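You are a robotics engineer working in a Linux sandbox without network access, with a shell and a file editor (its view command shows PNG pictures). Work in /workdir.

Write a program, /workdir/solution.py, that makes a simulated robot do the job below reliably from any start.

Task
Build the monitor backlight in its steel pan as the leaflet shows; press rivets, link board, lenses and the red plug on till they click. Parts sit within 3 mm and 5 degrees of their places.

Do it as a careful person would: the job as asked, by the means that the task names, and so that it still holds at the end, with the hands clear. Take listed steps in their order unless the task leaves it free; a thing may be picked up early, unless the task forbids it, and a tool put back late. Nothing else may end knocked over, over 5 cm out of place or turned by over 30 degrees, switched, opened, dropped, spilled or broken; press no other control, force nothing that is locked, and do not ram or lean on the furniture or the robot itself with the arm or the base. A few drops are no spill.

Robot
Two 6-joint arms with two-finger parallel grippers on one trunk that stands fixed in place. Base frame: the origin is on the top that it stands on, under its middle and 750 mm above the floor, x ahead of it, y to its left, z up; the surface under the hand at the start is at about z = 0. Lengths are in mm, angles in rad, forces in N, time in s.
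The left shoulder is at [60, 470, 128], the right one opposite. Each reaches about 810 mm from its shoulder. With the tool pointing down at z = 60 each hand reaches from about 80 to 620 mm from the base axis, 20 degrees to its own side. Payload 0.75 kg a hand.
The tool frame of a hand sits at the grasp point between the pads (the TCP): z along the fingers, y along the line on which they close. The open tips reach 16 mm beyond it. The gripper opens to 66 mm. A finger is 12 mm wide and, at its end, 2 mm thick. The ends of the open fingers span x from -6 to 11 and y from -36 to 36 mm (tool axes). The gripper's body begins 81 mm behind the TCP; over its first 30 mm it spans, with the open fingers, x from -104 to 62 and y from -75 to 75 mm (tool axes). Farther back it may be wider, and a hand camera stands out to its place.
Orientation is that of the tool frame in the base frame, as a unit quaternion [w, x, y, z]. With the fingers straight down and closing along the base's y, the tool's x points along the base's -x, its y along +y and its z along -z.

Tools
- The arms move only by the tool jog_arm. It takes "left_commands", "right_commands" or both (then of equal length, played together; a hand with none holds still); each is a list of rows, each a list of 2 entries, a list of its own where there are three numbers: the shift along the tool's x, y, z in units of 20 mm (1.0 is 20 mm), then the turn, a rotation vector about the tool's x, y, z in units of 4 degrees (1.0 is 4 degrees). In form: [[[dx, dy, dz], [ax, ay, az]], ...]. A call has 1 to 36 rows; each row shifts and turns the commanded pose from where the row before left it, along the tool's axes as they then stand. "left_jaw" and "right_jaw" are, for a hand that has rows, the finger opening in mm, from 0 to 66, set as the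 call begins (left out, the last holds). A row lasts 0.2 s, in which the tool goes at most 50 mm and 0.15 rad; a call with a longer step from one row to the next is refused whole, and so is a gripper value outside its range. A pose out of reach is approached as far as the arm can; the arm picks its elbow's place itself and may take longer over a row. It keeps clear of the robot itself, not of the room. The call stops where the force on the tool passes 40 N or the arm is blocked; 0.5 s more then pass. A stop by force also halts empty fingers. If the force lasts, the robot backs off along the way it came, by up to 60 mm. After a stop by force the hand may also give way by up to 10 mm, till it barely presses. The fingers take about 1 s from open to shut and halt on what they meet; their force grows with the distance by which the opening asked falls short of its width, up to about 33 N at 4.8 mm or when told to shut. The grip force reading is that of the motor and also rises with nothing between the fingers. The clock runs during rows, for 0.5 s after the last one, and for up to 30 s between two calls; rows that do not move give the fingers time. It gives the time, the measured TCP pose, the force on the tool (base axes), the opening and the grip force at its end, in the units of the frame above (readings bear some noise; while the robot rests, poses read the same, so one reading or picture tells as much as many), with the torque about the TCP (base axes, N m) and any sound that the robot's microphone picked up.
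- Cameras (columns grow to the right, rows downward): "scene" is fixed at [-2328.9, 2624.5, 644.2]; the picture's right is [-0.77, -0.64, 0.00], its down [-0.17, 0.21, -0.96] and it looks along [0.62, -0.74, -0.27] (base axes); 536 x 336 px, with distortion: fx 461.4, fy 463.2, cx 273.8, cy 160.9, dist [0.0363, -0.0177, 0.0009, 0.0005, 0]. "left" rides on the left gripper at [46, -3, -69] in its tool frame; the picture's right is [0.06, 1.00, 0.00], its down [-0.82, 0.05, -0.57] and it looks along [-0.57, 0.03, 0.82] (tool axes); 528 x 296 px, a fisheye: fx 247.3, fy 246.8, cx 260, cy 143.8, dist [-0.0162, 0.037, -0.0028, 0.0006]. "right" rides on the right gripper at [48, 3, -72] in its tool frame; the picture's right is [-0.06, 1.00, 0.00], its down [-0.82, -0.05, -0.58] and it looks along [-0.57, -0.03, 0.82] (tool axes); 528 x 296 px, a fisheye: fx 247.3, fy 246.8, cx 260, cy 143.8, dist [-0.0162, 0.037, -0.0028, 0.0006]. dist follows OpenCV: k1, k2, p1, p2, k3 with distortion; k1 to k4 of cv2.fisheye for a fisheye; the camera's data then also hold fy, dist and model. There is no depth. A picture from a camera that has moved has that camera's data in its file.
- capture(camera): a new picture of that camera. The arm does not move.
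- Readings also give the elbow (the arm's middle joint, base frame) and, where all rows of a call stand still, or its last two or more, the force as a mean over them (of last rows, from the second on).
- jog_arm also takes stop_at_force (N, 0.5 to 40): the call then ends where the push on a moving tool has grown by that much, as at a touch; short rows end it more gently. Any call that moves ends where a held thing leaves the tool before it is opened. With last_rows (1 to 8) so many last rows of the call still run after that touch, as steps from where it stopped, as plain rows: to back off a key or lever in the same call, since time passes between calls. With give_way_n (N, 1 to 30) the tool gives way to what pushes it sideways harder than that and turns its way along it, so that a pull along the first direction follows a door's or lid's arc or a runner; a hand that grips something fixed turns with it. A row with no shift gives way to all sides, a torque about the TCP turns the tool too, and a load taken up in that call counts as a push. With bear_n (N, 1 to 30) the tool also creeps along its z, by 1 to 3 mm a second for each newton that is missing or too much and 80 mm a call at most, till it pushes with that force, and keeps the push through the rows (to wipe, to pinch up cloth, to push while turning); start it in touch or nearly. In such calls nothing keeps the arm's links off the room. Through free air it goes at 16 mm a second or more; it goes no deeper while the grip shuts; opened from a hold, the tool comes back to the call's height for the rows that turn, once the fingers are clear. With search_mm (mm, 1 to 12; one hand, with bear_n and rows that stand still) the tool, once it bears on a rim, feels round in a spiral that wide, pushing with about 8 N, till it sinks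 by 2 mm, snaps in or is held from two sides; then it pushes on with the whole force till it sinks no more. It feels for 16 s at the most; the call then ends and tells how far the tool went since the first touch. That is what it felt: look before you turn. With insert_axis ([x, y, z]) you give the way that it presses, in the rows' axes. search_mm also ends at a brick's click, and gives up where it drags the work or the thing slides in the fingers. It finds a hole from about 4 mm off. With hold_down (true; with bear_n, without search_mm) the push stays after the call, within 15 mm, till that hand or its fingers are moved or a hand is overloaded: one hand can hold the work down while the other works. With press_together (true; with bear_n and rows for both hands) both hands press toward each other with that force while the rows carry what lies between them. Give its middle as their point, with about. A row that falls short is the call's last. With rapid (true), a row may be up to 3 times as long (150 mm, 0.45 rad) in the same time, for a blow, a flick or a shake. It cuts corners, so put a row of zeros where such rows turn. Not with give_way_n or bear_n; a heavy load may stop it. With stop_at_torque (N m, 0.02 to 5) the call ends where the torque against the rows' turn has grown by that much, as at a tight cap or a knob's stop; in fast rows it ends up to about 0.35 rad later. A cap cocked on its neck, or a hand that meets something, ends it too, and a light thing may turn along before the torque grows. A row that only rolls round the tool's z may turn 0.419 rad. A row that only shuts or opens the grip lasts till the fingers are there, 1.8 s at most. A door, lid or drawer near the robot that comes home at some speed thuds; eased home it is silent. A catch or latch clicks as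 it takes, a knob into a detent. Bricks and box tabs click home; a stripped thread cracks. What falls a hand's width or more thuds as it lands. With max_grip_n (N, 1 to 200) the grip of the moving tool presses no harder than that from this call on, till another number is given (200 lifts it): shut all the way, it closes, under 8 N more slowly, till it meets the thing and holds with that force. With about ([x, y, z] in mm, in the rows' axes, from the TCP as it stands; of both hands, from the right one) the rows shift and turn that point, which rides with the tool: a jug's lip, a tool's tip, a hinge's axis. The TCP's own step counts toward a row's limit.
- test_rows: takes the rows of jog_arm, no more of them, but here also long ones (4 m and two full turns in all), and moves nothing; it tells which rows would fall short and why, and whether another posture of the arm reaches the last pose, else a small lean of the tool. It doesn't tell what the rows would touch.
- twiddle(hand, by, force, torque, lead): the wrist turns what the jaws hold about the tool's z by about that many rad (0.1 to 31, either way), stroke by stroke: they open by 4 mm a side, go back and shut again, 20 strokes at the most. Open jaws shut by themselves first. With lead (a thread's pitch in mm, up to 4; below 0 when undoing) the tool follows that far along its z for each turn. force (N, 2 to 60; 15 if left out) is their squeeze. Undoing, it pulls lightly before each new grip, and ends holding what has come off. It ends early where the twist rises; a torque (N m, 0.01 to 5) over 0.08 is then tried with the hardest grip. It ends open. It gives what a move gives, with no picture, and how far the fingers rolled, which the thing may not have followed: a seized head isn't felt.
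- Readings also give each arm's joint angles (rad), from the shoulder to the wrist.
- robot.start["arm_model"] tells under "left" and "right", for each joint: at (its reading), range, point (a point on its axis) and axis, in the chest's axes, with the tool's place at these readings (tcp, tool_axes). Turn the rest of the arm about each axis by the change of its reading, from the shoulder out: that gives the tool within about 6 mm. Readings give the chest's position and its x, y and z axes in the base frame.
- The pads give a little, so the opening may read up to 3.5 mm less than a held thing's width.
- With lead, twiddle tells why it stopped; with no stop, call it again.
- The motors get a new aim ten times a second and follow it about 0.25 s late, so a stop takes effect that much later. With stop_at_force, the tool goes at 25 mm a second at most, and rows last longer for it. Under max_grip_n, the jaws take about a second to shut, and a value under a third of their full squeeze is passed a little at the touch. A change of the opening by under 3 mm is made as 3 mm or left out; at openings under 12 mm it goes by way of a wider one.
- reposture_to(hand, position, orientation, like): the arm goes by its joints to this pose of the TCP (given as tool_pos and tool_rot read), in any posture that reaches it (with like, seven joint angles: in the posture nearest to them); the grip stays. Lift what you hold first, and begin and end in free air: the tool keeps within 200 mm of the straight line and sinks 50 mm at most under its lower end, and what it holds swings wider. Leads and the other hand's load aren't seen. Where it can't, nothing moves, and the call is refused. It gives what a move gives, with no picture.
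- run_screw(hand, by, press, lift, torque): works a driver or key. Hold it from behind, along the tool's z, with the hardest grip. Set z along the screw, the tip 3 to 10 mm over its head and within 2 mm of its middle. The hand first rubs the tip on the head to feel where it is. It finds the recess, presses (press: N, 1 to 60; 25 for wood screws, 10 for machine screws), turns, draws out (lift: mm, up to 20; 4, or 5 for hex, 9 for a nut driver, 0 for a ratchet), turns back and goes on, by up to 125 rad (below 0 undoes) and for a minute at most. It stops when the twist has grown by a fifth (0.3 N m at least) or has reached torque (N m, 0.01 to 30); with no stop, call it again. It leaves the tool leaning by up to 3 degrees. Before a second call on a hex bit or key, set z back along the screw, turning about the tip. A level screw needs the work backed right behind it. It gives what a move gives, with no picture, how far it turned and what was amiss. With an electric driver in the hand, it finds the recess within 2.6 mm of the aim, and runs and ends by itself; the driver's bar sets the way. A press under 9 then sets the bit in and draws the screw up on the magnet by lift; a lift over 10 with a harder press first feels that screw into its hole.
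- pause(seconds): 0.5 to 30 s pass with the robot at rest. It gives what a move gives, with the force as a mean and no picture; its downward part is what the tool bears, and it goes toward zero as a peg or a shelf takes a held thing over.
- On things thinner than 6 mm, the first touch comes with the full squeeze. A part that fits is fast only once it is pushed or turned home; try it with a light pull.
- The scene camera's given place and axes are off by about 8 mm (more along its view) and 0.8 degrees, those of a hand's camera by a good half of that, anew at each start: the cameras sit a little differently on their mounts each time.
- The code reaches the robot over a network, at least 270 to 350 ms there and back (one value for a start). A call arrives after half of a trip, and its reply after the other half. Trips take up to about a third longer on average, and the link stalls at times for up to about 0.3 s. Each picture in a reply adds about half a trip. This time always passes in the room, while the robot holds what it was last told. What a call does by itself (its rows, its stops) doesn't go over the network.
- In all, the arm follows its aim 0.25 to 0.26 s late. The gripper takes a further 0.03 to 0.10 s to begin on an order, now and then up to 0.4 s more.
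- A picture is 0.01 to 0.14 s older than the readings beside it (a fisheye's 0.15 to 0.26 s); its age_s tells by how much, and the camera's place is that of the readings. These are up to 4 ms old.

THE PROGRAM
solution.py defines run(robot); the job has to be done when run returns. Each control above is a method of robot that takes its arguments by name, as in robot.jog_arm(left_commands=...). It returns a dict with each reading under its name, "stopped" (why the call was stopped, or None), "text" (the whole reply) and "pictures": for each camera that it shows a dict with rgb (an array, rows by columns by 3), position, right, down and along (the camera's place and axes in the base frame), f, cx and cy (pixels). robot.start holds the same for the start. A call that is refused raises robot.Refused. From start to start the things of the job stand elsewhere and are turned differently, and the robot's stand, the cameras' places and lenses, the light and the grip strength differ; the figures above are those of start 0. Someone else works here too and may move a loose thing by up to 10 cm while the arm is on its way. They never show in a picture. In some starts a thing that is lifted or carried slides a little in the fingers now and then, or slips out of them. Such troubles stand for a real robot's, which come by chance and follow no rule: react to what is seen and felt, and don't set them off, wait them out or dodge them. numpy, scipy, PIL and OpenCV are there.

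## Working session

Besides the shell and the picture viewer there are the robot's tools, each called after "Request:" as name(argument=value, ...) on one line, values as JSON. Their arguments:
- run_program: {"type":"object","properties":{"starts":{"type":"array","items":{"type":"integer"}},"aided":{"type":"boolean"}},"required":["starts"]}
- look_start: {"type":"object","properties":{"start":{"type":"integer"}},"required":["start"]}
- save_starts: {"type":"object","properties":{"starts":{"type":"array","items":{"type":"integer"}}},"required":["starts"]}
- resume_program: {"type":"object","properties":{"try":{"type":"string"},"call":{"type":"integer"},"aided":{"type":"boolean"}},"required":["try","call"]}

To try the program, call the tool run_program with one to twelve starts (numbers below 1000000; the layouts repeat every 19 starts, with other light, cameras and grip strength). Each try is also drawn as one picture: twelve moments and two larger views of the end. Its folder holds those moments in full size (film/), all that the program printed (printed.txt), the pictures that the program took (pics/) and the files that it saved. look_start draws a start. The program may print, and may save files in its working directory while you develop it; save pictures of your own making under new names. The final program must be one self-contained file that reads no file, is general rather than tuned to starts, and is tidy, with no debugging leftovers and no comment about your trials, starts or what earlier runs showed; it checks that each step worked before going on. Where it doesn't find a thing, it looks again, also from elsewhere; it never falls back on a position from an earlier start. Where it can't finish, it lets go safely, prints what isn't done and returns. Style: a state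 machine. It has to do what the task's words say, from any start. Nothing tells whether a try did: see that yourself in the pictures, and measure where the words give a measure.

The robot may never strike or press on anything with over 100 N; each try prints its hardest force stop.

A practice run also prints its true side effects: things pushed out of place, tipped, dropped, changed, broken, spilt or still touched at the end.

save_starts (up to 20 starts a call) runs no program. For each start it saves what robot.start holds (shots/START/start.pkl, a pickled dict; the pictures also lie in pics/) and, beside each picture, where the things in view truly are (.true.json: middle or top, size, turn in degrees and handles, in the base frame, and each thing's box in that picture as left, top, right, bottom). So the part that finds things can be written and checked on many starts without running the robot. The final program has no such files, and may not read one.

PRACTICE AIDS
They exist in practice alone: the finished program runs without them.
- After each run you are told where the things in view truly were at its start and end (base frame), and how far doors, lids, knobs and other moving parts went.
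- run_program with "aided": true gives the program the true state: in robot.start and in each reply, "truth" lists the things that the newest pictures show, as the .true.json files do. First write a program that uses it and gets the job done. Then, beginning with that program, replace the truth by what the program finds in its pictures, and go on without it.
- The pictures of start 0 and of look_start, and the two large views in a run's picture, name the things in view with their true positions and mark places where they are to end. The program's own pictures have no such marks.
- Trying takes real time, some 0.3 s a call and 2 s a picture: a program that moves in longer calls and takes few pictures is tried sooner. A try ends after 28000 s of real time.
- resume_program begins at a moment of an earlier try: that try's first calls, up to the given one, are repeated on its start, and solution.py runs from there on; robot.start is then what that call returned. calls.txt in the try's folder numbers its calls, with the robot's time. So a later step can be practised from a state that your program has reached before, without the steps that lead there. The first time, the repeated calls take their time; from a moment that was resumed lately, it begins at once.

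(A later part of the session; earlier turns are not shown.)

```bash
cd /workdir; cp -r src bak/src_033; cat src/j_work.py src/h_plan.py
```

```text
from i_find import *
# ---------------------------------------------------------------- the two arms at the kit

# The first pictures: the left TCP's x, y, z, heading and lean in the base frame; the right one mirrors it.
FIRST_VIEWS = ((270, 200, 200, -10, 20), (330, 130, 170, -75, 15), (260, 30, 160, -110, 5),
               (250, 60, 130, 20, 10), (300, 170, 130, -40, -10))
OVERVIEWS = ((-50, -190), (-50, -320), (110, -320), (120, -170), (120, -20), (90, 130), (0, 215), (-90, 0))
WIDER_VIEWS = ((0, -40), (-150, -170), (-70, -420), (60, -420), (190, -330), (110, 260), (-100, 250), (-150, 100))
FOUND = 0.45            # the least merit of a part that is really there
GLIMPSED = 0.3          # the same for a part that is expected, and may be half hidden


class Cell:
    """Both arms, what is known of the parts, and the ways to look and move among them."""

    def __init__(self, robot):
        self.link = Link(robot)
        self.arms = [Arm("left", self.link), Arm("right", self.link)]
        self.pan = Part(PAN, np.eye(4), seated=True)
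        self.parts, self.seats = [self.pan], list_seats(self.pan)
        self.floor = None
        self.refuted = []           # (kind, middle) where a closer look or the fingers found no such part

    def other(self, arm):
        return self.arms[arm is self.arms[0]]

    def things(self, without=None):
        held = [arm.load for arm in self.arms]
        return [(KIT, np.eye(4))] + [part.thing for part in self.parts if part is not without and part not in held]

    def landmarks(self):
        return [(KIT, np.eye(4))] + [part.thing for part in self.parts if part.seated and part.kind in (PAN, BAR)]

    def ground(self, without=None):
        return Ground(self.things(without)[1:], self.floor)

    def missing(self, kind):
        return kind.count - sum(part.kind is kind for part in self.parts)

    def snap(self, arm):
        picture = Picture(self.link.call("capture", camera=arm.side)["pictures"][arm.side])
        picture.joints, picture.opening, picture.blur = arm.joints, arm.opening, arm.blur
        place_picture(arm, picture)
        return picture

    def look(self, arm):
        """A picture, with its colours balanced and its pose checked against the kit."""
        picture, other = self.snap(arm), self.other(arm)
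        hand = [(solids, other.tip @ place) for solids, place in fingers(other.opening) + [(BODY, np.eye(4))]]
        if arm.load:
            arm.load.place = arm.tip @ arm.hold
        picture.hiding = hand + [each.load.thing for each in self.arms if each.load]
        factors = picture.balance(self.things())
        if factors is None:
            picture.tint(arm.colours)
        else:
            arm.colours = factors
        fit = fit_camera(picture, self.landmarks(), (1.5, 1.5, 1.5, 0.008, 0.008, 0.008), ((2, 3), (1, 3), (1, 2)))
        if fit.support > 0.35 and fit.count > 80:
            arm.sightings.append((picture.joints, picture.frame @ FOCUS, 2 * fit.cover))
            arm.calibrate()
        place_picture(arm, picture)
        if fit.count > 80:
            fit_camera(picture, self.landmarks(), (0.3, 0.3, 0.3, 0.002, 0.002, 0.002), ((1, 2),))
        picture.hiding = hand
        return picture

    def calibrate(self, arm, lift):
        """Finds the kit and the arm's errors from pictures of the kit as it is delivered. Gives them if they agree."""
        side, pictures = -arm.sign, []
        kit = self.landmarks() + [(BAR.solids, pose((0, y, REST_TOP), about(2, np.pi / 2))) for y in REST_YS]
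        for x, y, z, heading, lean in FIRST_VIEWS:
            tcp = pose((x, side * y, z + lift), pointing(side * heading * DEG, lean * DEG))
            arm.follow([arm.solve(tcp)], jaw=66, rest=1)
            pictures.append(self.snap(arm))
        fit_mount(arm, pictures)
        if fit_arm(arm, pictures, kit) < 3:
            return []
        arm.blur = fit_blur(pictures, kit)
        return pictures

    def park(self, arm):
        spot = arm.base @ pose((270, -arm.sign * 340, 130), pointing(arm.sign * 0.55))
        if norm(arm.tip[:3, 3] - spot[:3, 3]) > 40:
            if self.floor is None:
                arm.follow([arm.joints_for(spot)])
            else:
                self.swing(arm, spot)
            arm.anchor()

    def travel(self, arm, tip, **options):
        self.park(self.other(arm))
        self.swing(arm, tip, **options)

    def swing(self, arm, tip, **options):
        """Rises, goes over whatever lies between, and comes down to the pose."""
        ground, start = self.ground(), arm.tip
        points = np.r_[BODY_POINTS, FINGER_POINTS[::3] + FINGER_WAYS[::3] * arm.opening]
        if arm.load:
            points = np.r_[points, apply(arm.hold, arm.load.kind.points[::4])]
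        ends = [t if t[2, 3] > TRAVEL - 14 else raised(t) for t in (start, tip)]
        first, last = (arm.joints_for(t) for t in ends)
        count = 1 + int(max(np.abs(last - first).max() / 0.12, norm(tip[:3, 3] - start[:3, 3]) / 30))
        tips = np.array([arm.tip_at(q) for q in np.linspace(first, last, count + 1)])
        level = np.linspace(ends[0][2, 3], ends[1][2, 3], count + 1)
        tips = shifted(tips, np.maximum(level - tips[:, 2, 3], 0)[:, None] * EZ)
        if arm.load and arm.load.kind is PLUG and count > 2:
            offsets = arch(ends[0][:3, 3], ends[1][:3, 3], np.linspace(0, 1, count + 1)) - tips[:, :3, 3]
            arches = (shifted(tips, share * offsets) for share in (1, 0.8, 0.6, 0.4, 0.2))
            tips = next((each for each in arches if np.isfinite(strain(arm, each)).all()), tips)
        lifts = np.clip(14 - ground.gap(spread_out(tips, points), 8), 0, 90) * (count > 1)
        lifts = (lifts[:, None] - 12 * np.abs(np.subtract.outer(*[np.arange(count + 1)] * 2))).max(0)
        tips = list(shifted(tips, lifts[:, None] * EZ))
        arm.follow(arm.joints_for(np.array(line(start, tips[0]) + tips[1:] + line(tips[-1], tip))), **options)

    @staticmethod
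    def facing(arm, point):
        return np.arctan2(*(point - apply(arm.base, arm.shoulder))[1::-1])

    def viewpoint(self, arm, point, ground, lean, heading, ahead):
        """A pose near the given lean and heading that has the point so far ahead of the fingers, and its cost."""
        turns, leans = (v.ravel() for v in np.meshgrid(np.arange(-150, 151, 15), np.arange(-35, 41, 5)))
        rotations = pointing(self.facing(arm, point) + turns * DEG, leans * DEG)
        tips = pose(point - rotations @ ahead, rotations)
        tips = shifted(tips, np.maximum(TRAVEL - 10 - tips[:, 2, 3], 0)[:, None] * EZ)
        costs = 0.4 * rate_hand(arm, ground, tips) + ((leans - lean) / 33) ** 2 + ((turns - heading) / 81) ** 2
        costs[finger_gap(ground, tips, np.full(len(tips), 66.0), 8) < 6] = np.inf
        return tips[costs.argmin()], costs.min()

    def views(self, point, angles, ahead):
        """Pictures of a point, one for each (lean, heading), by the arm that is better placed."""
        ground, point = self.ground(), np.array(point, float)
        plans = [[self.viewpoint(arm, point, ground, *pair, ahead) for pair in angles] for arm in self.arms]
        costs = [np.mean([min(cost, 20) for _, cost in plan]) + 0.002 * norm(arm.tip[:3, 3] - point)
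                 for arm, plan in zip(self.arms, plans)]
        arm, pictures = self.arms[np.argmin(costs)], []
        for tip, cost in plans[np.argmin(costs)]:
            if np.isfinite(cost):
                self.travel(arm, tip, jaw=66, rest=1)
                pictures.append(self.look(arm))
        return pictures

    def close_views(self, part, turn=0):
        if part.kind is BAR:
            return self.views(part.middle, ((-22, 35 + turn), (12, -20 + turn)), (-12, 0, 85))
        return self.views(part.middle, ((-30, 45 + turn), (20, turn), (-18, -40 + turn)), (-6, 0, 45))

    def overviews(self, spots, turn=0):
        return [picture for spot in spots for picture in self.views((*spot, 10), [(20, turn)], (-30, 0, 100))]

    def sockets(self, kind):
        """Where such a part may stand upright: in a holder, or in a seat that is not known to be taken."""
        return HOLDERS.get(kind, []) + [seat.place for seat in self.seats
                                        if seat.kind is kind and seat.tried and seat.on.part and not seat.part]

    def credit(self, kind, sightings):
        """The sightings that are to be believed, the best first; those in places that proved empty count less."""
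        rated = []
        for merit, place in sightings:
            doubts = sum(k is kind and norm(spot - apply(place, kind.middle)) < 9 for k, spot in self.refuted)
            rated.append((merit - 0.25 * min(doubts, 2), place))
        return [place for merit, place in sorted(rated, key=merit_of, reverse=True) if merit > FOUND]

    def take_stock(self, pictures):
        """Adds the parts that are missing, as far as the pictures show them; large ones come first."""
        for kinds in ((BAR, LINK, PLUG), (LENS, RIVET)):
            kinds = [kind for kind in kinds if self.missing(kind)]
            traces = Traces(shown(kinds[-1], pictures), self.things(), self.floor) if kinds else None
            for kind in kinds:
                for place in self.credit(kind, traces.sightings(kind, self.missing(kind) + 2, self.sockets(kind))):
                    part = Part(kind, place)
                    if self.missing(kind) and all(norm(p.middle - part.middle) > 10 for p in self.parts if not p.seated):
                        self.parts.append(part)

    def find_again(self, part, pictures):
        """Corrects the part's place by close pictures. Gives whether they show it near where it was."""
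        traces = Traces(shown(part.kind, pictures), self.things(part), self.floor)
        found = self.credit(part.kind, traces.sightings(part.kind, 2, self.sockets(part.kind), part.place))
        if found:
            part.place = found[0]
        return bool(found)

    def doubt(self, part):
        self.refuted.append((part.kind, part.middle))

    def see_load(self, arm, picture):
        """Finds where the held part sits between the fingers, also if it has slid. Gives whether it is seen."""
        kind, pivot, things = arm.load.kind, arm.tip @ pose((0, 0, -1.5)), self.things()
        turn, expected, tried = 0.02 if kind is BAR else 0.05, arm.tip @ arm.hold, []
        picture = shown(kind, [picture])[0]
        patch = Patch(picture, apply(expected, kind.core), kind.reach + 9, things, True)
        for x, z, pitch in ((0, 0, 0), (2.5, 1.3, 0), (-2.5, -1.3, 0), (0, 3, 0), (0, 0, 4), (0, 0, -4)):
            start = pivot @ exp6(np.array([x, 0, z, 0, pitch * turn, 0.0])) @ inv(pivot) @ expected
            fit = Fit([picture], [(kind.solids, start)], things, pivot, (0.6, 0.4, 0.45, 0.01, turn, 0.02),
                      ((2, 4), (1, 3), (1, 2)), 2.0)
            gain = patch.gain(kind.solids, fit.motion @ start)
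            tried.append((0.6 * fit.support + gain - 0.22 * bool(tried), fit.support, fit.motion @ start))
            note("load", (x, z, pitch), fit.support, gain, fit.twist[:3], fit.twist[3:] / DEG)
        _, support, place = max(tried, key=merit_of)
        note("held", int(np.argmax([t[0] for t in tried])), support, log6(inv(pivot) @ place @ inv(expected) @ pivot) * np.repeat([1, 1 / DEG], 3))
        if support > 0.3:
            arm.load.place, arm.hold = place, inv(arm.tip) @ place
        return support > 0.3

    def see_seat(self, picture, seat):
        """Finds where the pan has got to in its jig, then the seat's bearer if that has play. Gives whether it shows."""
        built, bearer, pivot = [part for part in self.parts if part.seated], seat.on.part, pose(seat.place[:3, 3])
        rigid = [part for part in built if part is not bearer or seat.kind is not RIVET]
        others = self.things()[:1] + [part.thing for part in self.parts if part not in rigid]
        fit = Fit([picture], [part.thing for part in rigid], others, pivot, (0.6, 0.6, 0.1, 0.0005, 0.0005, 0.004),
                  ((1, 3), (1, 2)))
        for part in built:
            part.place = fit.motion @ part.place
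        note("pan", fit.support, fit.count, fit.twist[:2], self.pan.place[:2, 3])
        if seat.kind not in (RIVET, PLUG) or fit.support < 0.3:
            return fit.support > 0.3
        start = swung(seat.on.place, seat.astray) if seat.kind is RIVET else seat.on.like(bearer.place)
        others = self.things()[:1] + [part.thing for part in self.parts if part is not bearer]
        fit = Fit([picture], [(bearer.kind.solids, start)], others, pivot, (0.8, 0.3, 0.05, 0.0005, 0.0005, 0.006),
                  ((1, 4), (1, 2)), 2.0)
        if fit.support > 0.58:
            bearer.place = fit.motion @ start
        note("bearer", fit.support, fit.count, fit.twist[:3], "off", seat.place[:3, 3] - seat.drawn[:3, 3])
        return fit.support > 0.58 or seat.kind is PLUG
from g_parts import *
# ---------------------------------------------------------------- planning grasps and ways

TRAVEL = 58.0           # the fingertips' height between places
WALL = -575.0           # how far to the right the upper arm may swing
APEX = OUTLET + (19, 0, 85)     # the highest point on the plug's way
REGRASP = 4.0           # the cost of putting a part down on the way
SPOTS = [(-120, y) for y in range(-250, 131, 50)] + [(x, y) for x in (-60, 0, 60, 110) for y in (-165, -210, -280)]
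PLUG_SPOTS = [(x, y) for x in range(-20, 131, 25) for y in range(-50, 181, 22) if norm((x, y) - OUTLET[:2]) < 125]


class Ground:
    """The height of things as seen from above, in cells of a millimetre, also widened by some margins."""
    CORNER, SIZE = np.array([-420, -660]), np.array([800, 1320])

    def __init__(self, things=(), under=None):
        self.heights = np.zeros(self.SIZE, np.float32) if under is None else under.heights.copy()
        self.widened = {}
        for solids, place in things:
            for solid in solids:
                self.add(solid, place)

    def add(self, solid, place):
        corners = apply(place, solid.points)[:, :2] - self.CORNER
        low, high = (np.clip(v, 0, self.SIZE).astype(int) for v in (corners.min(0), corners.max(0) + 2))
        xs, ys = (np.arange(low[k], high[k]) + self.CORNER[k] for k in (0, 1))
        top, bottom = np.full((len(xs), len(ys)), np.inf), -np.inf
        for plane in solid.planes:
            normal = place[:3, :3] @ plane[:3]
            level = normal @ place[:3, 3] - plane[3] - normal[0] * xs[:, None] - normal[1] * ys
            if normal[2] > -1e-4:
                top = np.minimum(top, level / max(normal[2], 1e-4))
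            else:
                bottom = np.maximum(bottom, level / normal[2])
        patch = self.heights[low[0]:high[0], low[1]:high[1]]
        patch[:] = np.maximum(patch, np.where(top >= bottom, top, 0))

    def height(self, points, margin=0):
        if margin not in self.widened:
            disc = cv2.getStructuringElement(cv2.MORPH_ELLIPSE, (2 * abs(margin) + 1,) * 2)
            self.widened[margin] = (cv2.dilate if margin > 0 else cv2.erode)(self.heights, disc)
        cells = np.clip((points[..., :2] - self.CORNER + 0.5).astype(int), 0, self.SIZE - 1)
        return self.widened[margin][cells[..., 0], cells[..., 1]]

    def gap(self, points, margin):
        """How high the lowest of the points is above what lies within the margin of it."""
        return (points[..., 2] - self.height(points, margin)).min(-1)


def surroundings(arms):
    """Room that is not the hands': the leaflet and cartons behind the kit, the wall, and the robot's stand."""
    leaflet = Solid([(x, y, z) for x, z in ((168, 0), (380, 0), (380, 292)) for y in (-216, 236)], "white")
    things = [([leaflet, box((255, 380), (-660, 660), (0, 90), "any"), box((-420, 380), (-660, -620), (0, 900), "any"),
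                box((-130, 150), (345, 660), (0, 85), "any")], np.eye(4))]
    for arm in arms:
        x, y, _ = arm.shoulder
        things.append(([box((x - 105, x + 105), (y - 105, y + 105), (0, 50), "any"),
                        box((x - 70, x + 70), (y - 70, y + 70), (0, 175), "any"),
                        box((-100, 90), (-470, 470), (0, 30), "any"), box((-60, 45), (-70, 70), (0, 900), "any")],
                       arm.base))
    return things


def raised(tips, height=TRAVEL):
    return shifted(tips, np.maximum(height - tips[..., 2, 3], 12)[..., None] * EZ)


def strain(arm, tips):
    """How awkward these poses are for the arm; infinite where it cannot take them."""
    q = arm.joints_for(tips)
    corner = apply(arm.base, arm.shoulder + 300 * np.sin(q[..., 1, None]) * about(2, arm.sign * q[..., 0])[..., 0])
    cost = (3 * np.maximum(0.95 - q[..., 2], 0) + 3 * np.maximum(0.6 - q[..., 4], 0)
            + 3 * np.maximum(q[..., 4] - 1.95, 0) + 0.12 * q[..., 3] ** 2 + 0.04 * q[..., 5] ** 2
            + 0.03 * np.maximum(WALL + 20 - corner[..., 1], 0))
    return np.where(np.all((q > JOINT_LOW) & (q < JOINT_HIGH), -1) & (corner[..., 1] > WALL), cost, np.inf)


def rate_hand(arm, ground, tips, rolled=False):
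    """The cost of coming straight down to each of these poses, leaving aside what the fingers meet."""
    costs = np.full(tips.shape[:-2], np.inf)
    lean = np.arctan2(tips[..., 2, 0], -tips[..., 2, 2])
    able = (lean < STEEPEST) & (lean > FLATTEST) & (np.abs(tips[..., 2, 1]) < (0.6 if rolled else 0.3))
    some = tips[able]
    above = raised(some)
    cost = np.maximum(strain(arm, some), strain(arm, above)) + 0.7 * lean[able] ** 2 + 20 * some[:, 2, 1] ** 2
    cost[np.abs(arm.joints_for(some) - arm.joints_for(above)).max(-1, initial=0) > 0.6] = np.inf
    near = np.isfinite(cost)
    gap = ground.gap(spread_out(some[near], BODY_POINTS), 8)
    cost[near] += np.where(gap > 3, 0.06 * np.maximum(18 - gap, 0), np.inf)
    costs[able] = cost
    return costs


def finger_gap(ground, tips, openings, margin):
    return ground.gap(spread_out(tips, FINGER_POINTS + FINGER_WAYS * openings[..., None, None]), margin)


def has_room(arm, ground, tip):
    """Whether the hand, with its fingers as they are, can take this pose."""
    return bool(np.isfinite(strain(arm, tip[None])[0]) and ground.gap(apply(tip, BODY_POINTS), 3) > 0
                and finger_gap(ground, tip, np.array(arm.opening + 1), 0) > -1)


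def crowding(gaps, picking):
    """The cost of fingers that have these gaps under them; to pick a part up they may, at need, be stopped short."""
    return np.where(gaps > 0.3, 0, np.where(gaps > (-12 if picking else 0), REGRASP - 0.6 * gaps, np.inf))


def arch(start, end, shares):
    """Points on the plug's way from one point to another: up over the cord's outlet, where the cord hangs free."""
    shares = np.asarray(shares)[..., None]
    bulge = APEX - (start + end) / 2
    return start + (end - start) * shares + bulge * 4 * shares * (1 - shares)


class CordNearby(Ground):
    """The heights of the cord around another part."""

    def snags(self, tips, shut, wide):
        return sum(0.1 * np.clip(-finger_gap(self, tips, opening, 2), 0, 12) for opening in (shut + 2, wide))


class Cord:
    """The cord's points from the plug to the pan. It is soft, but springs back to its curls."""

    def __init__(self, points):
        self.points = points

    @property
    def over_pan(self):
        return bool(np.all(np.abs(self.points[:, :2]) < (52, 110), 1).any())

    def snags(self, tips, shut, wide):
        """The cost of fingers that come along their own axis and hit the cord, or get into a loop of it."""
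        points = np.linspace(self.points[1:-9], self.points[2:-8], 2, endpoint=False, axis=1).reshape(-1, 3)
        x, y, z = np.moveaxis((points - tips[:, None, :3, 3]) @ tips[:, :3, :3], -1, 0)
        shut, wide, y = shut[:, None] / 2, wide[:, None] / 2, np.abs(y)
        between = (x[:, 1:] * x[:, :-1] < 0) & ((y < wide + 1 - 0.2 * z) & (z < -1))[:, 1:]
        inside = np.min([-z, 4.95 - 0.196 * z - x, 4.95 - 0.356 * z + x, y - shut, wide + 1.6 - 0.445 * z - y], 0)
        return 3.0 * (between.sum(1) % 2) + np.sqrt(np.clip(inside.max(1) + 1.5, 0, 9))

    def carried(self, start, ends, ground):
        """The cord after the plug has been carried to each of these poses, and how much more it is bent (rad).

        It is taken for a chain whose joints bend as little as they can.
        """
        links = np.diff(self.points[::-2], axis=0)
        turns = Rotation.from_matrix(ends[:, :3, :3] @ start[:3, :3].T).as_rotvec()
        bends, count = np.zeros((len(ends), *links.shape)), len(links)
        for share in np.minimum(np.arange(1, 25) / 16, 1):
            frames = rotations_of(bends)
            for k in range(1, count):
                frames[:, k] = frames[:, k - 1] @ frames[:, k]
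            steps = (frames @ links[..., None])[..., 0]
            nodes = self.points[-1] + np.cumsum(steps, 1)
            axes = np.swapaxes(frames, -1, -2)
            levers = (nodes[:, :, None] - (nodes - steps)[:, None]) * np.tri(count)[..., None]
            slopes = np.cross(axes[:, None], levers[..., None, :]).reshape(len(ends), count, -1, 3)
            sunk = (ground.height(nodes, -2) + 1.5 - nodes[..., 2])[:, 2:-1]
            twist = rotations_of(share * turns) @ np.swapaxes(frames[:, -1], -1, -2)
            rows = np.concatenate([0.3 * np.swapaxes(slopes[:, -1], 1, 2), 4 * axes.reshape(len(ends), -1, 3).swapaxes(1, 2),
                                   0.1 * slopes[:, 2:-1, :, 2] * (sunk > -0.5)[..., None]], 1)
            misses = np.c_[0.3 * (arch(self.points[0], spread_out(ends, ROOT[None])[:, 0], share) - nodes[:, -1]),
                           4 * Rotation.from_matrix(twist).as_rotvec(), 0.1 * np.maximum(sunk, 0)]
            pull = np.swapaxes(rows, 1, 2) @ misses[..., None] - bends.reshape(len(ends), -1, 1)
            bends += np.linalg.solve(np.swapaxes(rows, 1, 2) @ rows + 2 * np.eye(3 * count), pull).reshape(bends.shape)
        points = np.linspace(nodes - steps, nodes, 2, endpoint=False, axis=2).reshape(len(ends), -1, 3)
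        cords = [Cord(each[::-1]) for each in np.concatenate([points, nodes[:, -1:]], 1)]
        return cords, np.sqrt(count * np.sum(bends ** 2, (1, 2)))


class Options:
    """For each grasp of a part that lies in a given way: its cost to one arm, and the best pose of the fingers."""

    def __init__(self, arm, kind, place, ground, fingers_too=True, own=None, cord=None):
        tips = kind.equals(place)[:, None] @ kind.grasps
        costs = rate_hand(arm, ground, tips, rolled=kind is PLUG)
        openings = np.broadcast_to(kind.widths + 7, costs.shape).copy()
        able = np.isfinite(costs)
        if fingers_too and able.any():
            some, shut, cost = tips[able], openings[able] - 7, costs[able]
            cost += crowding(finger_gap(ground, some, shut, 1), own)
            tried = []
            for spare, price in ((13, 0.0), (9, 0.15), (6, 0.4)):
                tried.append(price + crowding(finger_gap(own or ground, some, shut + spare, 1), own)
                             + 0.6 * (finger_gap(ground, some, shut + spare, 3) < 0.3)
                             + (cord.snags(some, shut, shut + spare) if cord else 0))
            costs[able], openings[able] = cost + np.min(tried, 0), shut + np.array([13, 9, 6])[np.argmin(tried, 0)]
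        best = costs.argmin(0), np.arange(len(kind.grasps))
        self.costs, self.tips, self.openings = costs[best], tips[best], openings[best]
        q = arm.joints_for(self.tips).T
        self.winds = (q[0] - q[5] - q[3] * np.cos(q[4])) * (kind is PLUG)


def winding(starts, ends):
    """The cost to each arm of turning the plug from one place to the next, which winds its cord round the fingers."""
    turn = np.abs([start.winds - end.winds for start, end in zip(starts, ends)])
    return 0.3 * turn + 2 * np.maximum(turn - 3.6, 0)


class Move:
    """One carry: which arm takes the part how, and where it leaves it."""

    def __init__(self, arm, part, grasp, start, end, final, cost):
        self.arm, self.part, self.final, self.cost = arm, part, final, cost
        self.grasp, self.width = part.kind.grasps[grasp], part.kind.widths[grasp]
        self.pick, self.opening, self.release = start.tips[grasp], start.openings[grasp], end.openings[grasp]
        self.target = end.tips[grasp] @ inv(self.grasp)


def spare_places(kind, ground):
    """Ways to lay a part down on free spots of the board."""
    places = []
    for spot in PLUG_SPOTS if kind is PLUG else SPOTS:
        for rest in kind.rests[:2] if kind is PLUG else kind.rests:
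            upright = not kind.turns and abs(rest[2, 2]) > 0.9
            for turn in [0] if upright else np.arange(12) * np.pi / 6:
                place = pose((*spot, BOARD_TOP), about(2, turn)) @ rest
                if ground.height(apply(place, kind.points), 13).max() < BOARD_TOP + 0.5:
                    places.append(place)
    return places


def plan_move(arms, part, seat, ground, cord=None, direct=True, stops=True):
    """The first carry on the cheapest way to the seat, with stops on the board where one grasp will not do."""
    kind, own = part.kind, Ground([part.thing], ground)
    starts = [Options(arm, kind, part.place, ground, own=own, cord=cord) for arm in arms]
    ends = [Options(arm, kind, seat, ground) for arm in arms]
    first = np.array([start.costs for start in starts]) + kind.costs
    for side, tip in part.shunned:
        for row, arm, start in zip(first, arms, starts):
            row += (arm.side == side) * 2.0 * (np.abs(start.tips[:, :3, :3] - tip[:3, :3]).max((1, 2)) < 0.4)
    last = np.array([end.costs for end in ends])
    total = first + last + winding(starts, ends) + (0 if direct else np.inf)
    a, g = np.unravel_index(total.argmin(), total.shape)
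    move = Move(arms[a], part, g, starts[a], ends[a], True, total[a, g])
    places = spare_places(kind, ground) if stops and move.cost > REGRASP + 1 else []
    if places:
        far = np.array([0.002 * norm(place[:3, 3] - part.middle)
                        + sum(1.2 * (norm(rotvec(inv(old) @ place)) < 0.7) + 0.4 * (norm((old - place)[:3, 3]) < 20)
                              for old in part.laid) for place in places])
        cords = [None] * len(places)
        if kind is PLUG:
            cords, bends = cord.carried(part.place, np.array(places), ground)
            far += 0.5 * bends + [3 * each.over_pan for each in cords]
        halts = [[Options(arm, kind, place, ground, kind is PLUG, cord=each) for arm in arms]
                 for place, each in zip(places, cords)]
        costs = np.array([[option.costs for option in halt] for halt in halts])
        onward = (costs + kind.costs + last + [winding(halt, ends) for halt in halts]).min((1, 2))
        for _ in range(2):
            arriving = (costs + onward[:, None, None] + REGRASP + 2 * (kind is PLUG)).min(0)
            onward = np.minimum(onward, (costs + kind.costs + arriving).min((1, 2)))
        total = first + costs + [winding(starts, halt) for halt in halts] + (onward + far)[:, None, None] + REGRASP
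        s, a, g = np.unravel_index(total.argmin(), total.shape)
        if total[s, a, g] < move.cost:
            move = Move(arms[a], part, g, starts[a], halts[s][a], False, total[s, a, g])
    return move if np.isfinite(move.cost) else None


class Search:
    """Where a seat is likeliest to be, given the taps that missed it.

    A held part may have pitched between the pads, so its foot is least sure across the line on which they close.
    """
    STEP = 0.2

    def __init__(self, kind, tip, width):
        xs = np.arange(-5, 5.01, self.STEP)
        self.offsets, self.capture, self.odds = np.stack(np.meshgrid(xs, xs), -1), kind.capture, 0
        pitched = 0.085 * (kind.core[2] - kind.points[:, 2].min()) * unit(np.cross(tip[:3, 1], EZ))[:2]
        for share, scale in ((1, width), (0.06, 2 * width)):
            weight = np.linalg.inv(0.5 ** 2 * np.eye(2) + np.outer(pitched, pitched)) / scale ** 2
            self.odds += share * np.exp(-0.5 * np.sum(self.offsets @ weight * self.offsets, -1))

    def best(self):
        hits = cv2.GaussianBlur(self.odds, (0, 0), np.hypot(0.5 * self.capture, 0.4) / self.STEP)
        return self.offsets[np.unravel_index(hits.argmax(), hits.shape)]

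    def missed(self, offsets):
        for offset in offsets:
            self.odds *= 1 - 0.7 / (1 + (np.linalg.norm(self.offsets - offset, axis=-1) / self.capture) ** 6)
```

```bash
cd /workdir; cat src/g_parts.py src/e_move.py
```

```text
from f_cell import *
# ---------------------------------------------------------------- the parts and how they can be held

STEEPEST, FLATTEST = 57 * DEG, -68 * DEG        # how far the hand can lean before it meets the table


def finger_points(depths=(0, 2, 4.5, 7.5, 11, 15, 20, 26, 33, 40)):
    """Points on both shut fingers, and the way in which each moves as they open."""
    one = np.array([(x, y, -d) for d in depths for y in (0.1 * d, 1.6 + 0.445 * d)
                    for x in np.linspace(-4.95 - 0.356 * d, 4.95 + 0.196 * d, 4)])
    points = np.r_[one, one * [1, -1, 1]]
    return points, np.repeat([0.5 * EY, -0.5 * EY], len(one), 0)


def body_points():
    """Points on the rest of the hand and the wrist, from between the fingers' ends."""
    rows = [(26, -60, 55), (-35, -66, 55), (20, -88, 78), (-40, -88, 78), (50, -83, 11), (61, -95, 11),
            (-107, -112, 35), (-118, -130, 35), (-80, -155, 35), (20, -115, 78), (-40, -115, 78)]
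    rows += [(x, z, 50) for x in (-45, 45) for z in (-170, -240)]
    return np.array([(x, y, z) for x, z, half in rows for y in np.linspace(-half, half, 2 + half // 13)], float)


(FINGER_POINTS, FINGER_WAYS), BODY_POINTS = finger_points(), body_points()
BODY = [Solid(BODY_POINTS, "finger", False)]


class Kind:
    """A kind of part.

    turns: the turns about its z that leave it looking the same (0 for any);
    rests: the turns about its x at which it lies still on a table;
    capture: by how much it may miss its seat and still slide in.
    Heights above its seat: at entry it is just clear of it; below caught it has found the way in;
    at engaged it stays till it is pushed; below firm it can be let go and pressed from above.
    forces: those with which it is pushed home, one after the other.
    """

    def __init__(self, name, solids, count, turns, rests, capture=0.0, heights=(0, 0, 0, 0), forces=()):
        self.name, self.solids, self.count, self.turns, self.capture = name, solids, count, turns, capture
        (self.entry, self.caught, self.engaged, self.firm), self.forces = heights, forces
        self.points = np.vstack([np.linspace(a, b, 2 + int(norm(b - a) / 3))
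                                 for s in solids for a, b in s.points[s.edges[s.sharp, :2]]] + [s.points for s in solids])
        self.points = self.points[np.unique(self.points.round(1), axis=0, return_index=True)[1]]
        self.middle = (self.points.min(0) + self.points.max(0)) / 2
        self.core, self.reach = solids[0].centre, np.linalg.norm(self.points - self.middle, axis=1).max()
        self.rests = [self.lying(about(0, angle * DEG)) for angle in rests]
        self.grasps, self.widths, self.costs = np.zeros((0, 4, 4)), np.zeros(0), np.zeros(0)

    def lying(self, rotation):
        """Its pose with this rotation, its middle over the origin and its lowest point at height 0."""
        middle = rotation @ self.middle
        return pose((-middle[0], -middle[1], -(self.points @ rotation[2]).min()), rotation)

    def allow(self, frame, width, face, leans, cost=0.0, deepest=4.0, avoid=(), floors=None):
        """Adds grasps that close along the frame's y, on two faces of this size that lie width apart.

        Each goes as deep as the table and the part itself let it.
        """
        patch = apply(frame, [(x * face[0], 0, z * face[1]) for x in np.linspace(-0.5, 0.5, 13)
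                              for z in np.linspace(-0.5, 0.5, 15)])
        fingers_open = FINGER_POINTS + FINGER_WAYS * (width + 2.5)
        for lean in leans:
            rotation = frame[:3, :3] @ pointing(0, lean * DEG)
            under = [rest for rest in (self.rests if floors is None else floors) if rest[2, :3] @ rotation[:, 2] < -0.6]
            options = []
            for side in np.arange(-4, 4.1, 1.0):
                for depth in np.arange(deepest, -5, -0.5):
                    tip = pose(patch.mean(0) + rotation @ (side, 0, depth), rotation)
                    points = apply(tip, fingers_open)
                    if (all(apply(rest, points)[:, 2].min() > 1.2 for rest in under)
                            and all(solid.distance(points).min() > 0.9 for solid in self.solids + list(avoid))):
                        x, _, z = apply(inv(tip), patch).T
                        covered = np.mean((z < -0.7) & (x < 4.2 - 0.196 * z) & (x > -4.2 + 0.356 * z))
                        options.append((0.15 / (covered + 0.01) + 0.03 * abs(side), len(options), tip))
                        break
            if options and min(options)[0] < 1.6:
                self.grasps = np.r_[self.grasps, [min(options)[2]]]
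                self.widths, self.costs = np.r_[self.widths, width], np.r_[self.costs, cost + min(options)[0]]

    def way_out(self, tip):
        """The way by which the fingers come and go: from above, or along themselves where they may be under a cord."""
        return -tip[:3, 2] / max(-tip[2, 2], 0.7) if self is PLUG else EZ

    def equals(self, place):
        """The poses that look the same as this one; of a round part that lies, those with a level y."""
        if self.turns:
            return place @ turned(2, np.arange(self.turns) * 2 * np.pi / self.turns)
        level = np.arctan2(place[2, 1], place[2, 0])
        return place @ turned(2, level + np.arange(24) * np.pi / 12)


PAN = Kind("pan", pan_shape(), 1, 1, ())
BAR = Kind("light bar", bar_shape(), 2, 1, (0,), 0.8, (6.3, 3.1, 0.0, 2.0), (11,))
RIVET = Kind("rivet", rivet_shape(), 2, 0, (90, 180), 0.7, (7.0, 5.0, 3.7, 2.0), (11, 17, 23))
LINK = Kind("link board", link_shape(), 1, 2, (0, 63.4, 105), 1.0, (5.6, 3.4, 1.1, 2.4), (16, 23))
LENS = Kind("lens", lens_shape(), 6, 0, (0, 90, 180), 1.6, (3.1, 2.8, 1.2, 2.4), (16, 23))
PLUG = Kind("plug", plug_shape(), 1, 1, (90, -90, 180), 0.9, (6.8, 5.3, 3.8, 3.8), (16, 23, 30))
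CORD_ROOT = Solid([ROOT + (x, 1.3 * np.cos(t), 1.3 * np.sin(t)) for x in (0, 7) for t in np.arange(8) * np.pi / 4], "red")


def list_grasps():
    every, upper, steep = range(-180, 180, 10), range(-90, 91, 10), range(-40, 41, 10)
    sideways, endways = about(2, np.pi / 2), about(0, np.pi / 2)
    for turn in (sideways, sideways.T):
        for y, cost in ((18.0, 0.0), (-37.0, 0.2)):
            BAR.allow(pose((0, y, 1.5), turn), 18.4, (8, 3), range(-20, 21, 10), cost, 2.8, floors=[])
            BAR.allow(pose((0, y, 1.5), turn), 18.4, (8, 3), [0], 1.5, 0.9, floors=[])
    for kind, width, middle, height in ((RIVET, 11.6, 4.5, 8.4), (LENS, 16.8, 3.65, 6.7)):
        kind.allow(pose(middle * EZ), width, (0, height), every,
                   floors=[np.eye(4)] + [rest @ turned(2, a) for rest in kind.rests for a in (np.pi / 2, -np.pi / 2)])
        for turn in (sideways @ endways, sideways @ endways.T):
            for side in (-3.5, 0, 3.5):
                kind.allow(pose(kind.middle + side * turn[:, 0], turn), np.ptp(kind.points[:, 2]), (3, 3), [0],
                           1.0 + 0.2 * abs(side), 3.0, floors=[])
    LINK.allow(pose(5.85 * EZ), 10.8, (18, 7.7), steep)
    LINK.allow(pose(5.85 * EZ, sideways), 18.2, (10.6, 7.7), upper, 0.3,
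               floors=[rest @ turned(2, a) for rest in LINK.rests for a in (0, np.pi)])
    for turn in (np.eye(3), about(2, np.pi)):
        floors = [np.eye(4)] + PLUG.rests
        PLUG.allow(pose(PLUG.core, turn), 11.8, (17.8, 12.7), steep, avoid=[CORD_ROOT], floors=floors[:1])
        PLUG.allow(pose(PLUG.core, turn @ sideways), 17.8, (11, 12.7), every, avoid=[CORD_ROOT], floors=floors)
    for turn in (endways, endways.T):
        PLUG.allow(pose(PLUG.middle, turn), 19.5, (12, 4), range(-180, 180, 20), 1.0, avoid=[CORD_ROOT])


list_grasps()


class Part:
    def __init__(self, kind, place, seated=False):
        self.kind, self.place, self.seated = kind, place, seated
        self.home = False           # it has clicked
        self.shunned = []           # (hand, pose of the fingers) of the grasps that went wrong
        self.laid = []              # the poses in which it has been laid down

    @property
    def middle(self):
        return apply(self.place, self.kind.middle)

    @property
    def thing(self):
        return self.kind.solids, self.place

    @property
    def in_pan(self):
        return bool(np.all(np.abs(apply(self.place, self.kind.points)[:, :2]) < (68, 115), 1).any())


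class Seat:
    """Where a part belongs, on the part in another seat."""

    def __init__(self, kind, on, position, part=None):
        self.kind, self.on, self.position, self.part = kind, on, position, part
        self.tried = False          # a part has been brought here

    @property
    def place(self):
        place = self.on.part.place @ pose(self.position)
        return place if place[0, 0] > 0 else place @ turned(2, np.pi)

    @property
    def drawn(self):
        """Its pose if all that bears it sat exactly as drawn."""
        return self.on.drawn @ pose(self.position) if self.on else self.part.place

    @property
    def astray(self):
        """How far along x it is from where it is drawn."""
        return (self.place - self.drawn)[0, 3]

    def like(self, place):
        """The seat's pose, turned about its z to be as near to this pose as the part's shape allows."""
        between = self.place[:3, :3].T @ place[:3, :3]
        turn = np.arctan2(between[1, 0] - between[0, 1], between[0, 0] + between[1, 1])
        return self.place @ turned(2, turn - wrap(turn, 2 * np.pi / self.kind.turns) if self.kind.turns else turn)

    def holds(self, place):
        """Whether a part with this pose is in the seat, pressed home or not."""
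        off = inv(self.like(place)) @ place
        corners = apply(off, self.kind.points) - self.kind.points
        return bool(np.linalg.norm(corners[:, :2], axis=1).max() < 2.6 and corners[:, 2].min() > -2.6
                    and corners[:, 2].max() < self.kind.firm + 0.7)


def swung(place, shift):
    """A bar's pose after it has swung on its pin till its rivet hole has shifted by so much."""
    pin = pose((0, PIN_Y, 0))
    return place @ pin @ turned(2, shift / (PIN_Y - BOSS_Y)) @ inv(pin)


def list_seats(pan):
    """The seats in the leaflet's order; of the lenses, those that are hardest to reach come first."""
    jig = Seat(PAN, None, (0, 0, 0), pan)
    bars = [Seat(BAR, jig, (x, 0, BAR_LEVEL)) for x in (RIB_X, -RIB_X)]
    link = Seat(LINK, jig, (0, BLADE_Y, 25))
    return (bars + [Seat(RIVET, bar, (0, BOSS_Y, 3)) for bar in bars] + [link]
            + [Seat(LENS, bar, (0, y, 3)) for y in LED_YS for bar in bars] + [Seat(PLUG, link, (0, 0, 9.8))])
from d_arm import *
# ---------------------------------------------------------------- one arm: moving

STIFFNESS = np.array([83.0, 260.0, 230.0, 45.0, 80.0, 10.4]) * 1000     # N mm per rad
SWING = np.array([8, 11, 10, 8, 9, 13]) / 1000       # the least that each joint turns on a precise approach
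STILL = [[0, 0, 0], [0, 0, 0]]


class Interrupted(Exception):
    """A move was stopped short, or a held part has left the fingers."""


class Link:
    """The connection to the robot, with its latest readings and whether a part was heard to click home."""

    def __init__(self, robot):
        self.robot, self.readings, self.clicked = robot, dict(robot.start), False

    def call(self, name, **arguments):
        try:
            reply = getattr(self.robot, name)(**arguments)
        except self.robot.Refused as refusal:
            raise Interrupted(str(refusal)) from refusal
        self.readings.update({key: value for key, value in reply.items() if key.startswith(("left_", "right_"))})
        went_in, came_out = (str(reply.get("heard")).rfind(sound) for sound in ("snap", "pop"))
        if went_in != came_out:
            self.clicked = went_in > came_out
        return reply


class Arm(Kinematics):
    """Moves the fingertips to poses in the kit's frame, leading each joint by what holds it back.

    A Kalman filter keeps track of that: six frictions, the weight that makes the arm sag, six wandering offsets.
    """

    def __init__(self, side, link):
        super().__init__(side)
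        self.link = link
        self.aim = self.learnt_at = self.solve(self.tcp)
        self.drag = np.r_[4.2, 11.6, 8.2, 2.2, 2.2, 4.6, 9500, np.zeros(6)] / 1000
        self.doubt = np.diag(np.r_[0.9, 1.3, 1.2, 0.7, 0.8, 1.2, 2000, np.full(6, 3)] / 1000) ** 2
        self.blur, self.colours = 1.0, np.ones(3)       # of its camera
        self.load, self.hold = None, np.eye(4)          # the part that it holds, and that part's pose in the fingers
        self.gripped = 0.0                              # the opening at which it took the part

    def reading(self, name):
        return self.link.readings[f"{self.side}_{name}"]

    @property
    def tcp(self):
        w, x, y, z = self.reading("tool_rot")
        return pose(self.reading("tool_pos"), Rotation.from_quat([x, y, z, w]).as_matrix())

    @property
    def joints(self):
        return self.solve(self.tcp)

    @property
    def tip(self):
        return self.tip_at(self.joints)

    @property
    def opening(self):
        return float(self.reading("grip_width"))

    @property
    def slipped(self):
        return self.load is not None and self.opening < self.gripped - 3

    def command(self, name, **arguments):
        reply = self.link.call(name, **arguments)
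        if reply["stopped"] or "now the measured one" in reply["text"]:
            self.aim = self.joints
            raise Interrupted(reply["stopped"] or "out of reach")

    def send(self, aims, speed=40.0, jaw=None, rest=0):
        """Plays joint aims as rows of tool steps, none of them longer than speed (mm)."""
        rows, reached, last = [], [], self.aim
        for aim in aims:
            count, excess = 0, 2
            while excess > 1:
                count = max(count + 1, int(count * excess))
                frames = [self.chain(q)[2] for q in np.linspace(last, aim, count + 1)]
                steps = np.array([log6(inv(a) @ b) for a, b in zip(frames, frames[1:])])
                excess = max(np.linalg.norm(steps[:, :3], axis=1).max() / speed,
                             np.linalg.norm(steps[:, 3:], axis=1).max() / 0.14, np.abs(aim - last).max() / count / 0.2)
            rows += [[(step[:3] / 20).tolist(), (step[3:] / (4 * DEG)).tolist()] for step in steps]
            reached += list(np.linspace(last, aim, count + 1)[1:])
            last = aim
        rows, reached = rows + [STILL] * rest, reached + [last] * rest
        options = {} if jaw is None else {f"{self.side}_jaw": float(np.clip(jaw, 0, 66))}
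        for first in range(0, len(rows), 36):
            self.command("jog_arm", **{f"{self.side}_commands": rows[first:first + 36]}, **options)
            self.aim = reached[first:first + 36][-1]
        if self.slipped:
            raise Interrupted("the fingers are empty")

    def anchor(self):
        """Makes the robot's aim the one that is kept here, from which rows let it drift."""
        tcp = self.chain(self.aim)[2]
        x, y, z, w = Rotation.from_matrix(tcp[:3, :3]).as_quat().tolist()
        self.command("reposture_to", hand=self.side, position=tcp[:3, 3].tolist(), orientation=[w, x, y, z],
                     like=list(self.reading("joint angles")))

    def leads(self, q, ways):
        """The matrix that turns the filter's state into each joint's lead; ways are 1, -1 or 0 for at rest."""
        hand = apply(self.tip_at(q), (0, 0, -95))
        return np.c_[np.diag(ways), self.slopes(q, hand)[2] / STIFFNESS, np.eye(6)]

    def scatter(self, q, shift, turn):
        """The covariance of the joints when the fingertips scatter by so many mm and rad."""
        back = np.linalg.pinv(self.slopes(q, self.tip_at(q)[:3, 3]))
        return back @ np.diag(np.repeat([shift, turn], 3) ** 2) @ back.T

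    def follow(self, path, **options):
        """Goes through these joint angles."""
        last, aims = self.joints, []
        for q in path:
            lead = self.leads(q, np.sign(q - last) * (np.abs(q - last) > 6e-4)) @ self.drag
            if not aims and np.abs(lead + last - self.aim).max() > 0.008:
                aims.append(self.aim + 0.8 * (lead + last - self.aim))
            aims.append(q + lead)
            last = q
        self.send(aims, **options)

    def rise(self, height, way=EZ, **options):
        """Moves the fingertips up in a straight line."""
        self.follow(self.joints_for(np.array(line(self.tip, shifted(self.tip, height * way), 15))), **options)

    def lower(self, tip, clear=0.0, way=EZ, jaw=None):
        """Comes slowly down to a pose, with every joint turning one way only.

        Where the pose may be in touch with something, it first stops clear above it, to see that it is on course.
        Gives where it stopped.
        """
        poses = shifted(tip, np.outer((0, clear, clear + 6), way))
        end, near, top = self.joints_for(poses)
        ways = np.where(end - top > -1e-3, 1, -1)
        top = near - ways * np.maximum((near - top) * ways, SWING)
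        below = (poses[1] - self.tip)[2, 3]
        path = [self.joints_for(shifted(self.tip, below / way[2] * way)), top] if below > 1 else [top]
        for leeway in (0.8, 1.1, np.inf) if clear else (np.inf,):
            self.follow(path, jaw=jaw)
            self.approach(near, ways, np.maximum(1.3 * SWING, (near - top) * ways))
            stop, path = self.tip, [top]
            note("lower", (stop - poses[1])[:3, 3], self.drag[:6] * 1000)
            if norm(np.cross((stop - poses[1])[:3, 3], unit(way))) < leeway:
                break
        if clear:
            self.send([end + self.leads(end, ways) @ self.drag], speed=4)
        return stop

    def approach(self, goal, ways, run_up):
        """The last stroke to these joint angles, in free air, where what is left over tells of the joints' drag."""
        self.anchor()
        early = (self.joints - goal) * ways > -0.25 * SWING
        if early.any():
            self.follow([np.where(early, goal - ways * run_up, self.joints)])
        kept = np.exp(-np.abs(goal - self.learnt_at).max() / 1.2)
        fade = np.r_[np.ones(7), np.full(6, kept)]
        self.drag, self.doubt, self.learnt_at = self.drag * fade, self.doubt * np.outer(fade, fade), goal
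        self.doubt[7:, 7:] += (1.01 - kept ** 2) * self.scatter(goal, 1.2, 0.003)
        leads, start = self.leads(goal, ways), self.joints
        self.send([goal + leads @ self.drag], speed=4)
        telling = np.eye(6)[((self.joints - start) * ways > 0.0015) | ((goal - self.joints) * ways > 0)]
        noise = self.scatter(goal, 0.35, 0.0023) + np.eye(6) * 0.0008 ** 2
        self.learn(telling @ leads, telling @ (self.aim - self.joints), telling @ noise @ telling.T)

    def learn(self, leads, seen, noise):
        miss, cover = seen - leads @ self.drag, leads @ self.doubt @ leads.T + noise
        cover = cover * max(1, miss @ np.linalg.solve(cover, miss) / 25)
        gain = self.doubt @ leads.T @ np.linalg.inv(cover)
        self.drag, self.doubt = self.drag + gain @ miss, self.doubt - gain @ leads @ self.doubt

    def slide(self, shift):
        """Moves the fingertips by a small shift, making up for what the joints' friction swallows."""
        goal = wish = shifted(self.tip, shift)
        for _ in range(4):
            self.follow([self.joints_for(wish)], speed=3)
            miss = (goal - self.tip)[:3, 3]
            note("slide", miss)
            if norm(miss[:2]) < 0.35:
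                break
            wish = shifted(wish, 0.6 * miss)

    def bear(self, force):
        """Pushes down with this force where the fingertips are."""
        q = self.joints
        self.send([q + self.leads(q, np.zeros(6)) @ self.drag - force * self.slopes(q, self.tip[:3, 3])[2] / STIFFNESS],
                  speed=10)

    def jaws(self, opening):
        self.send([], jaw=opening, rest=3)
```

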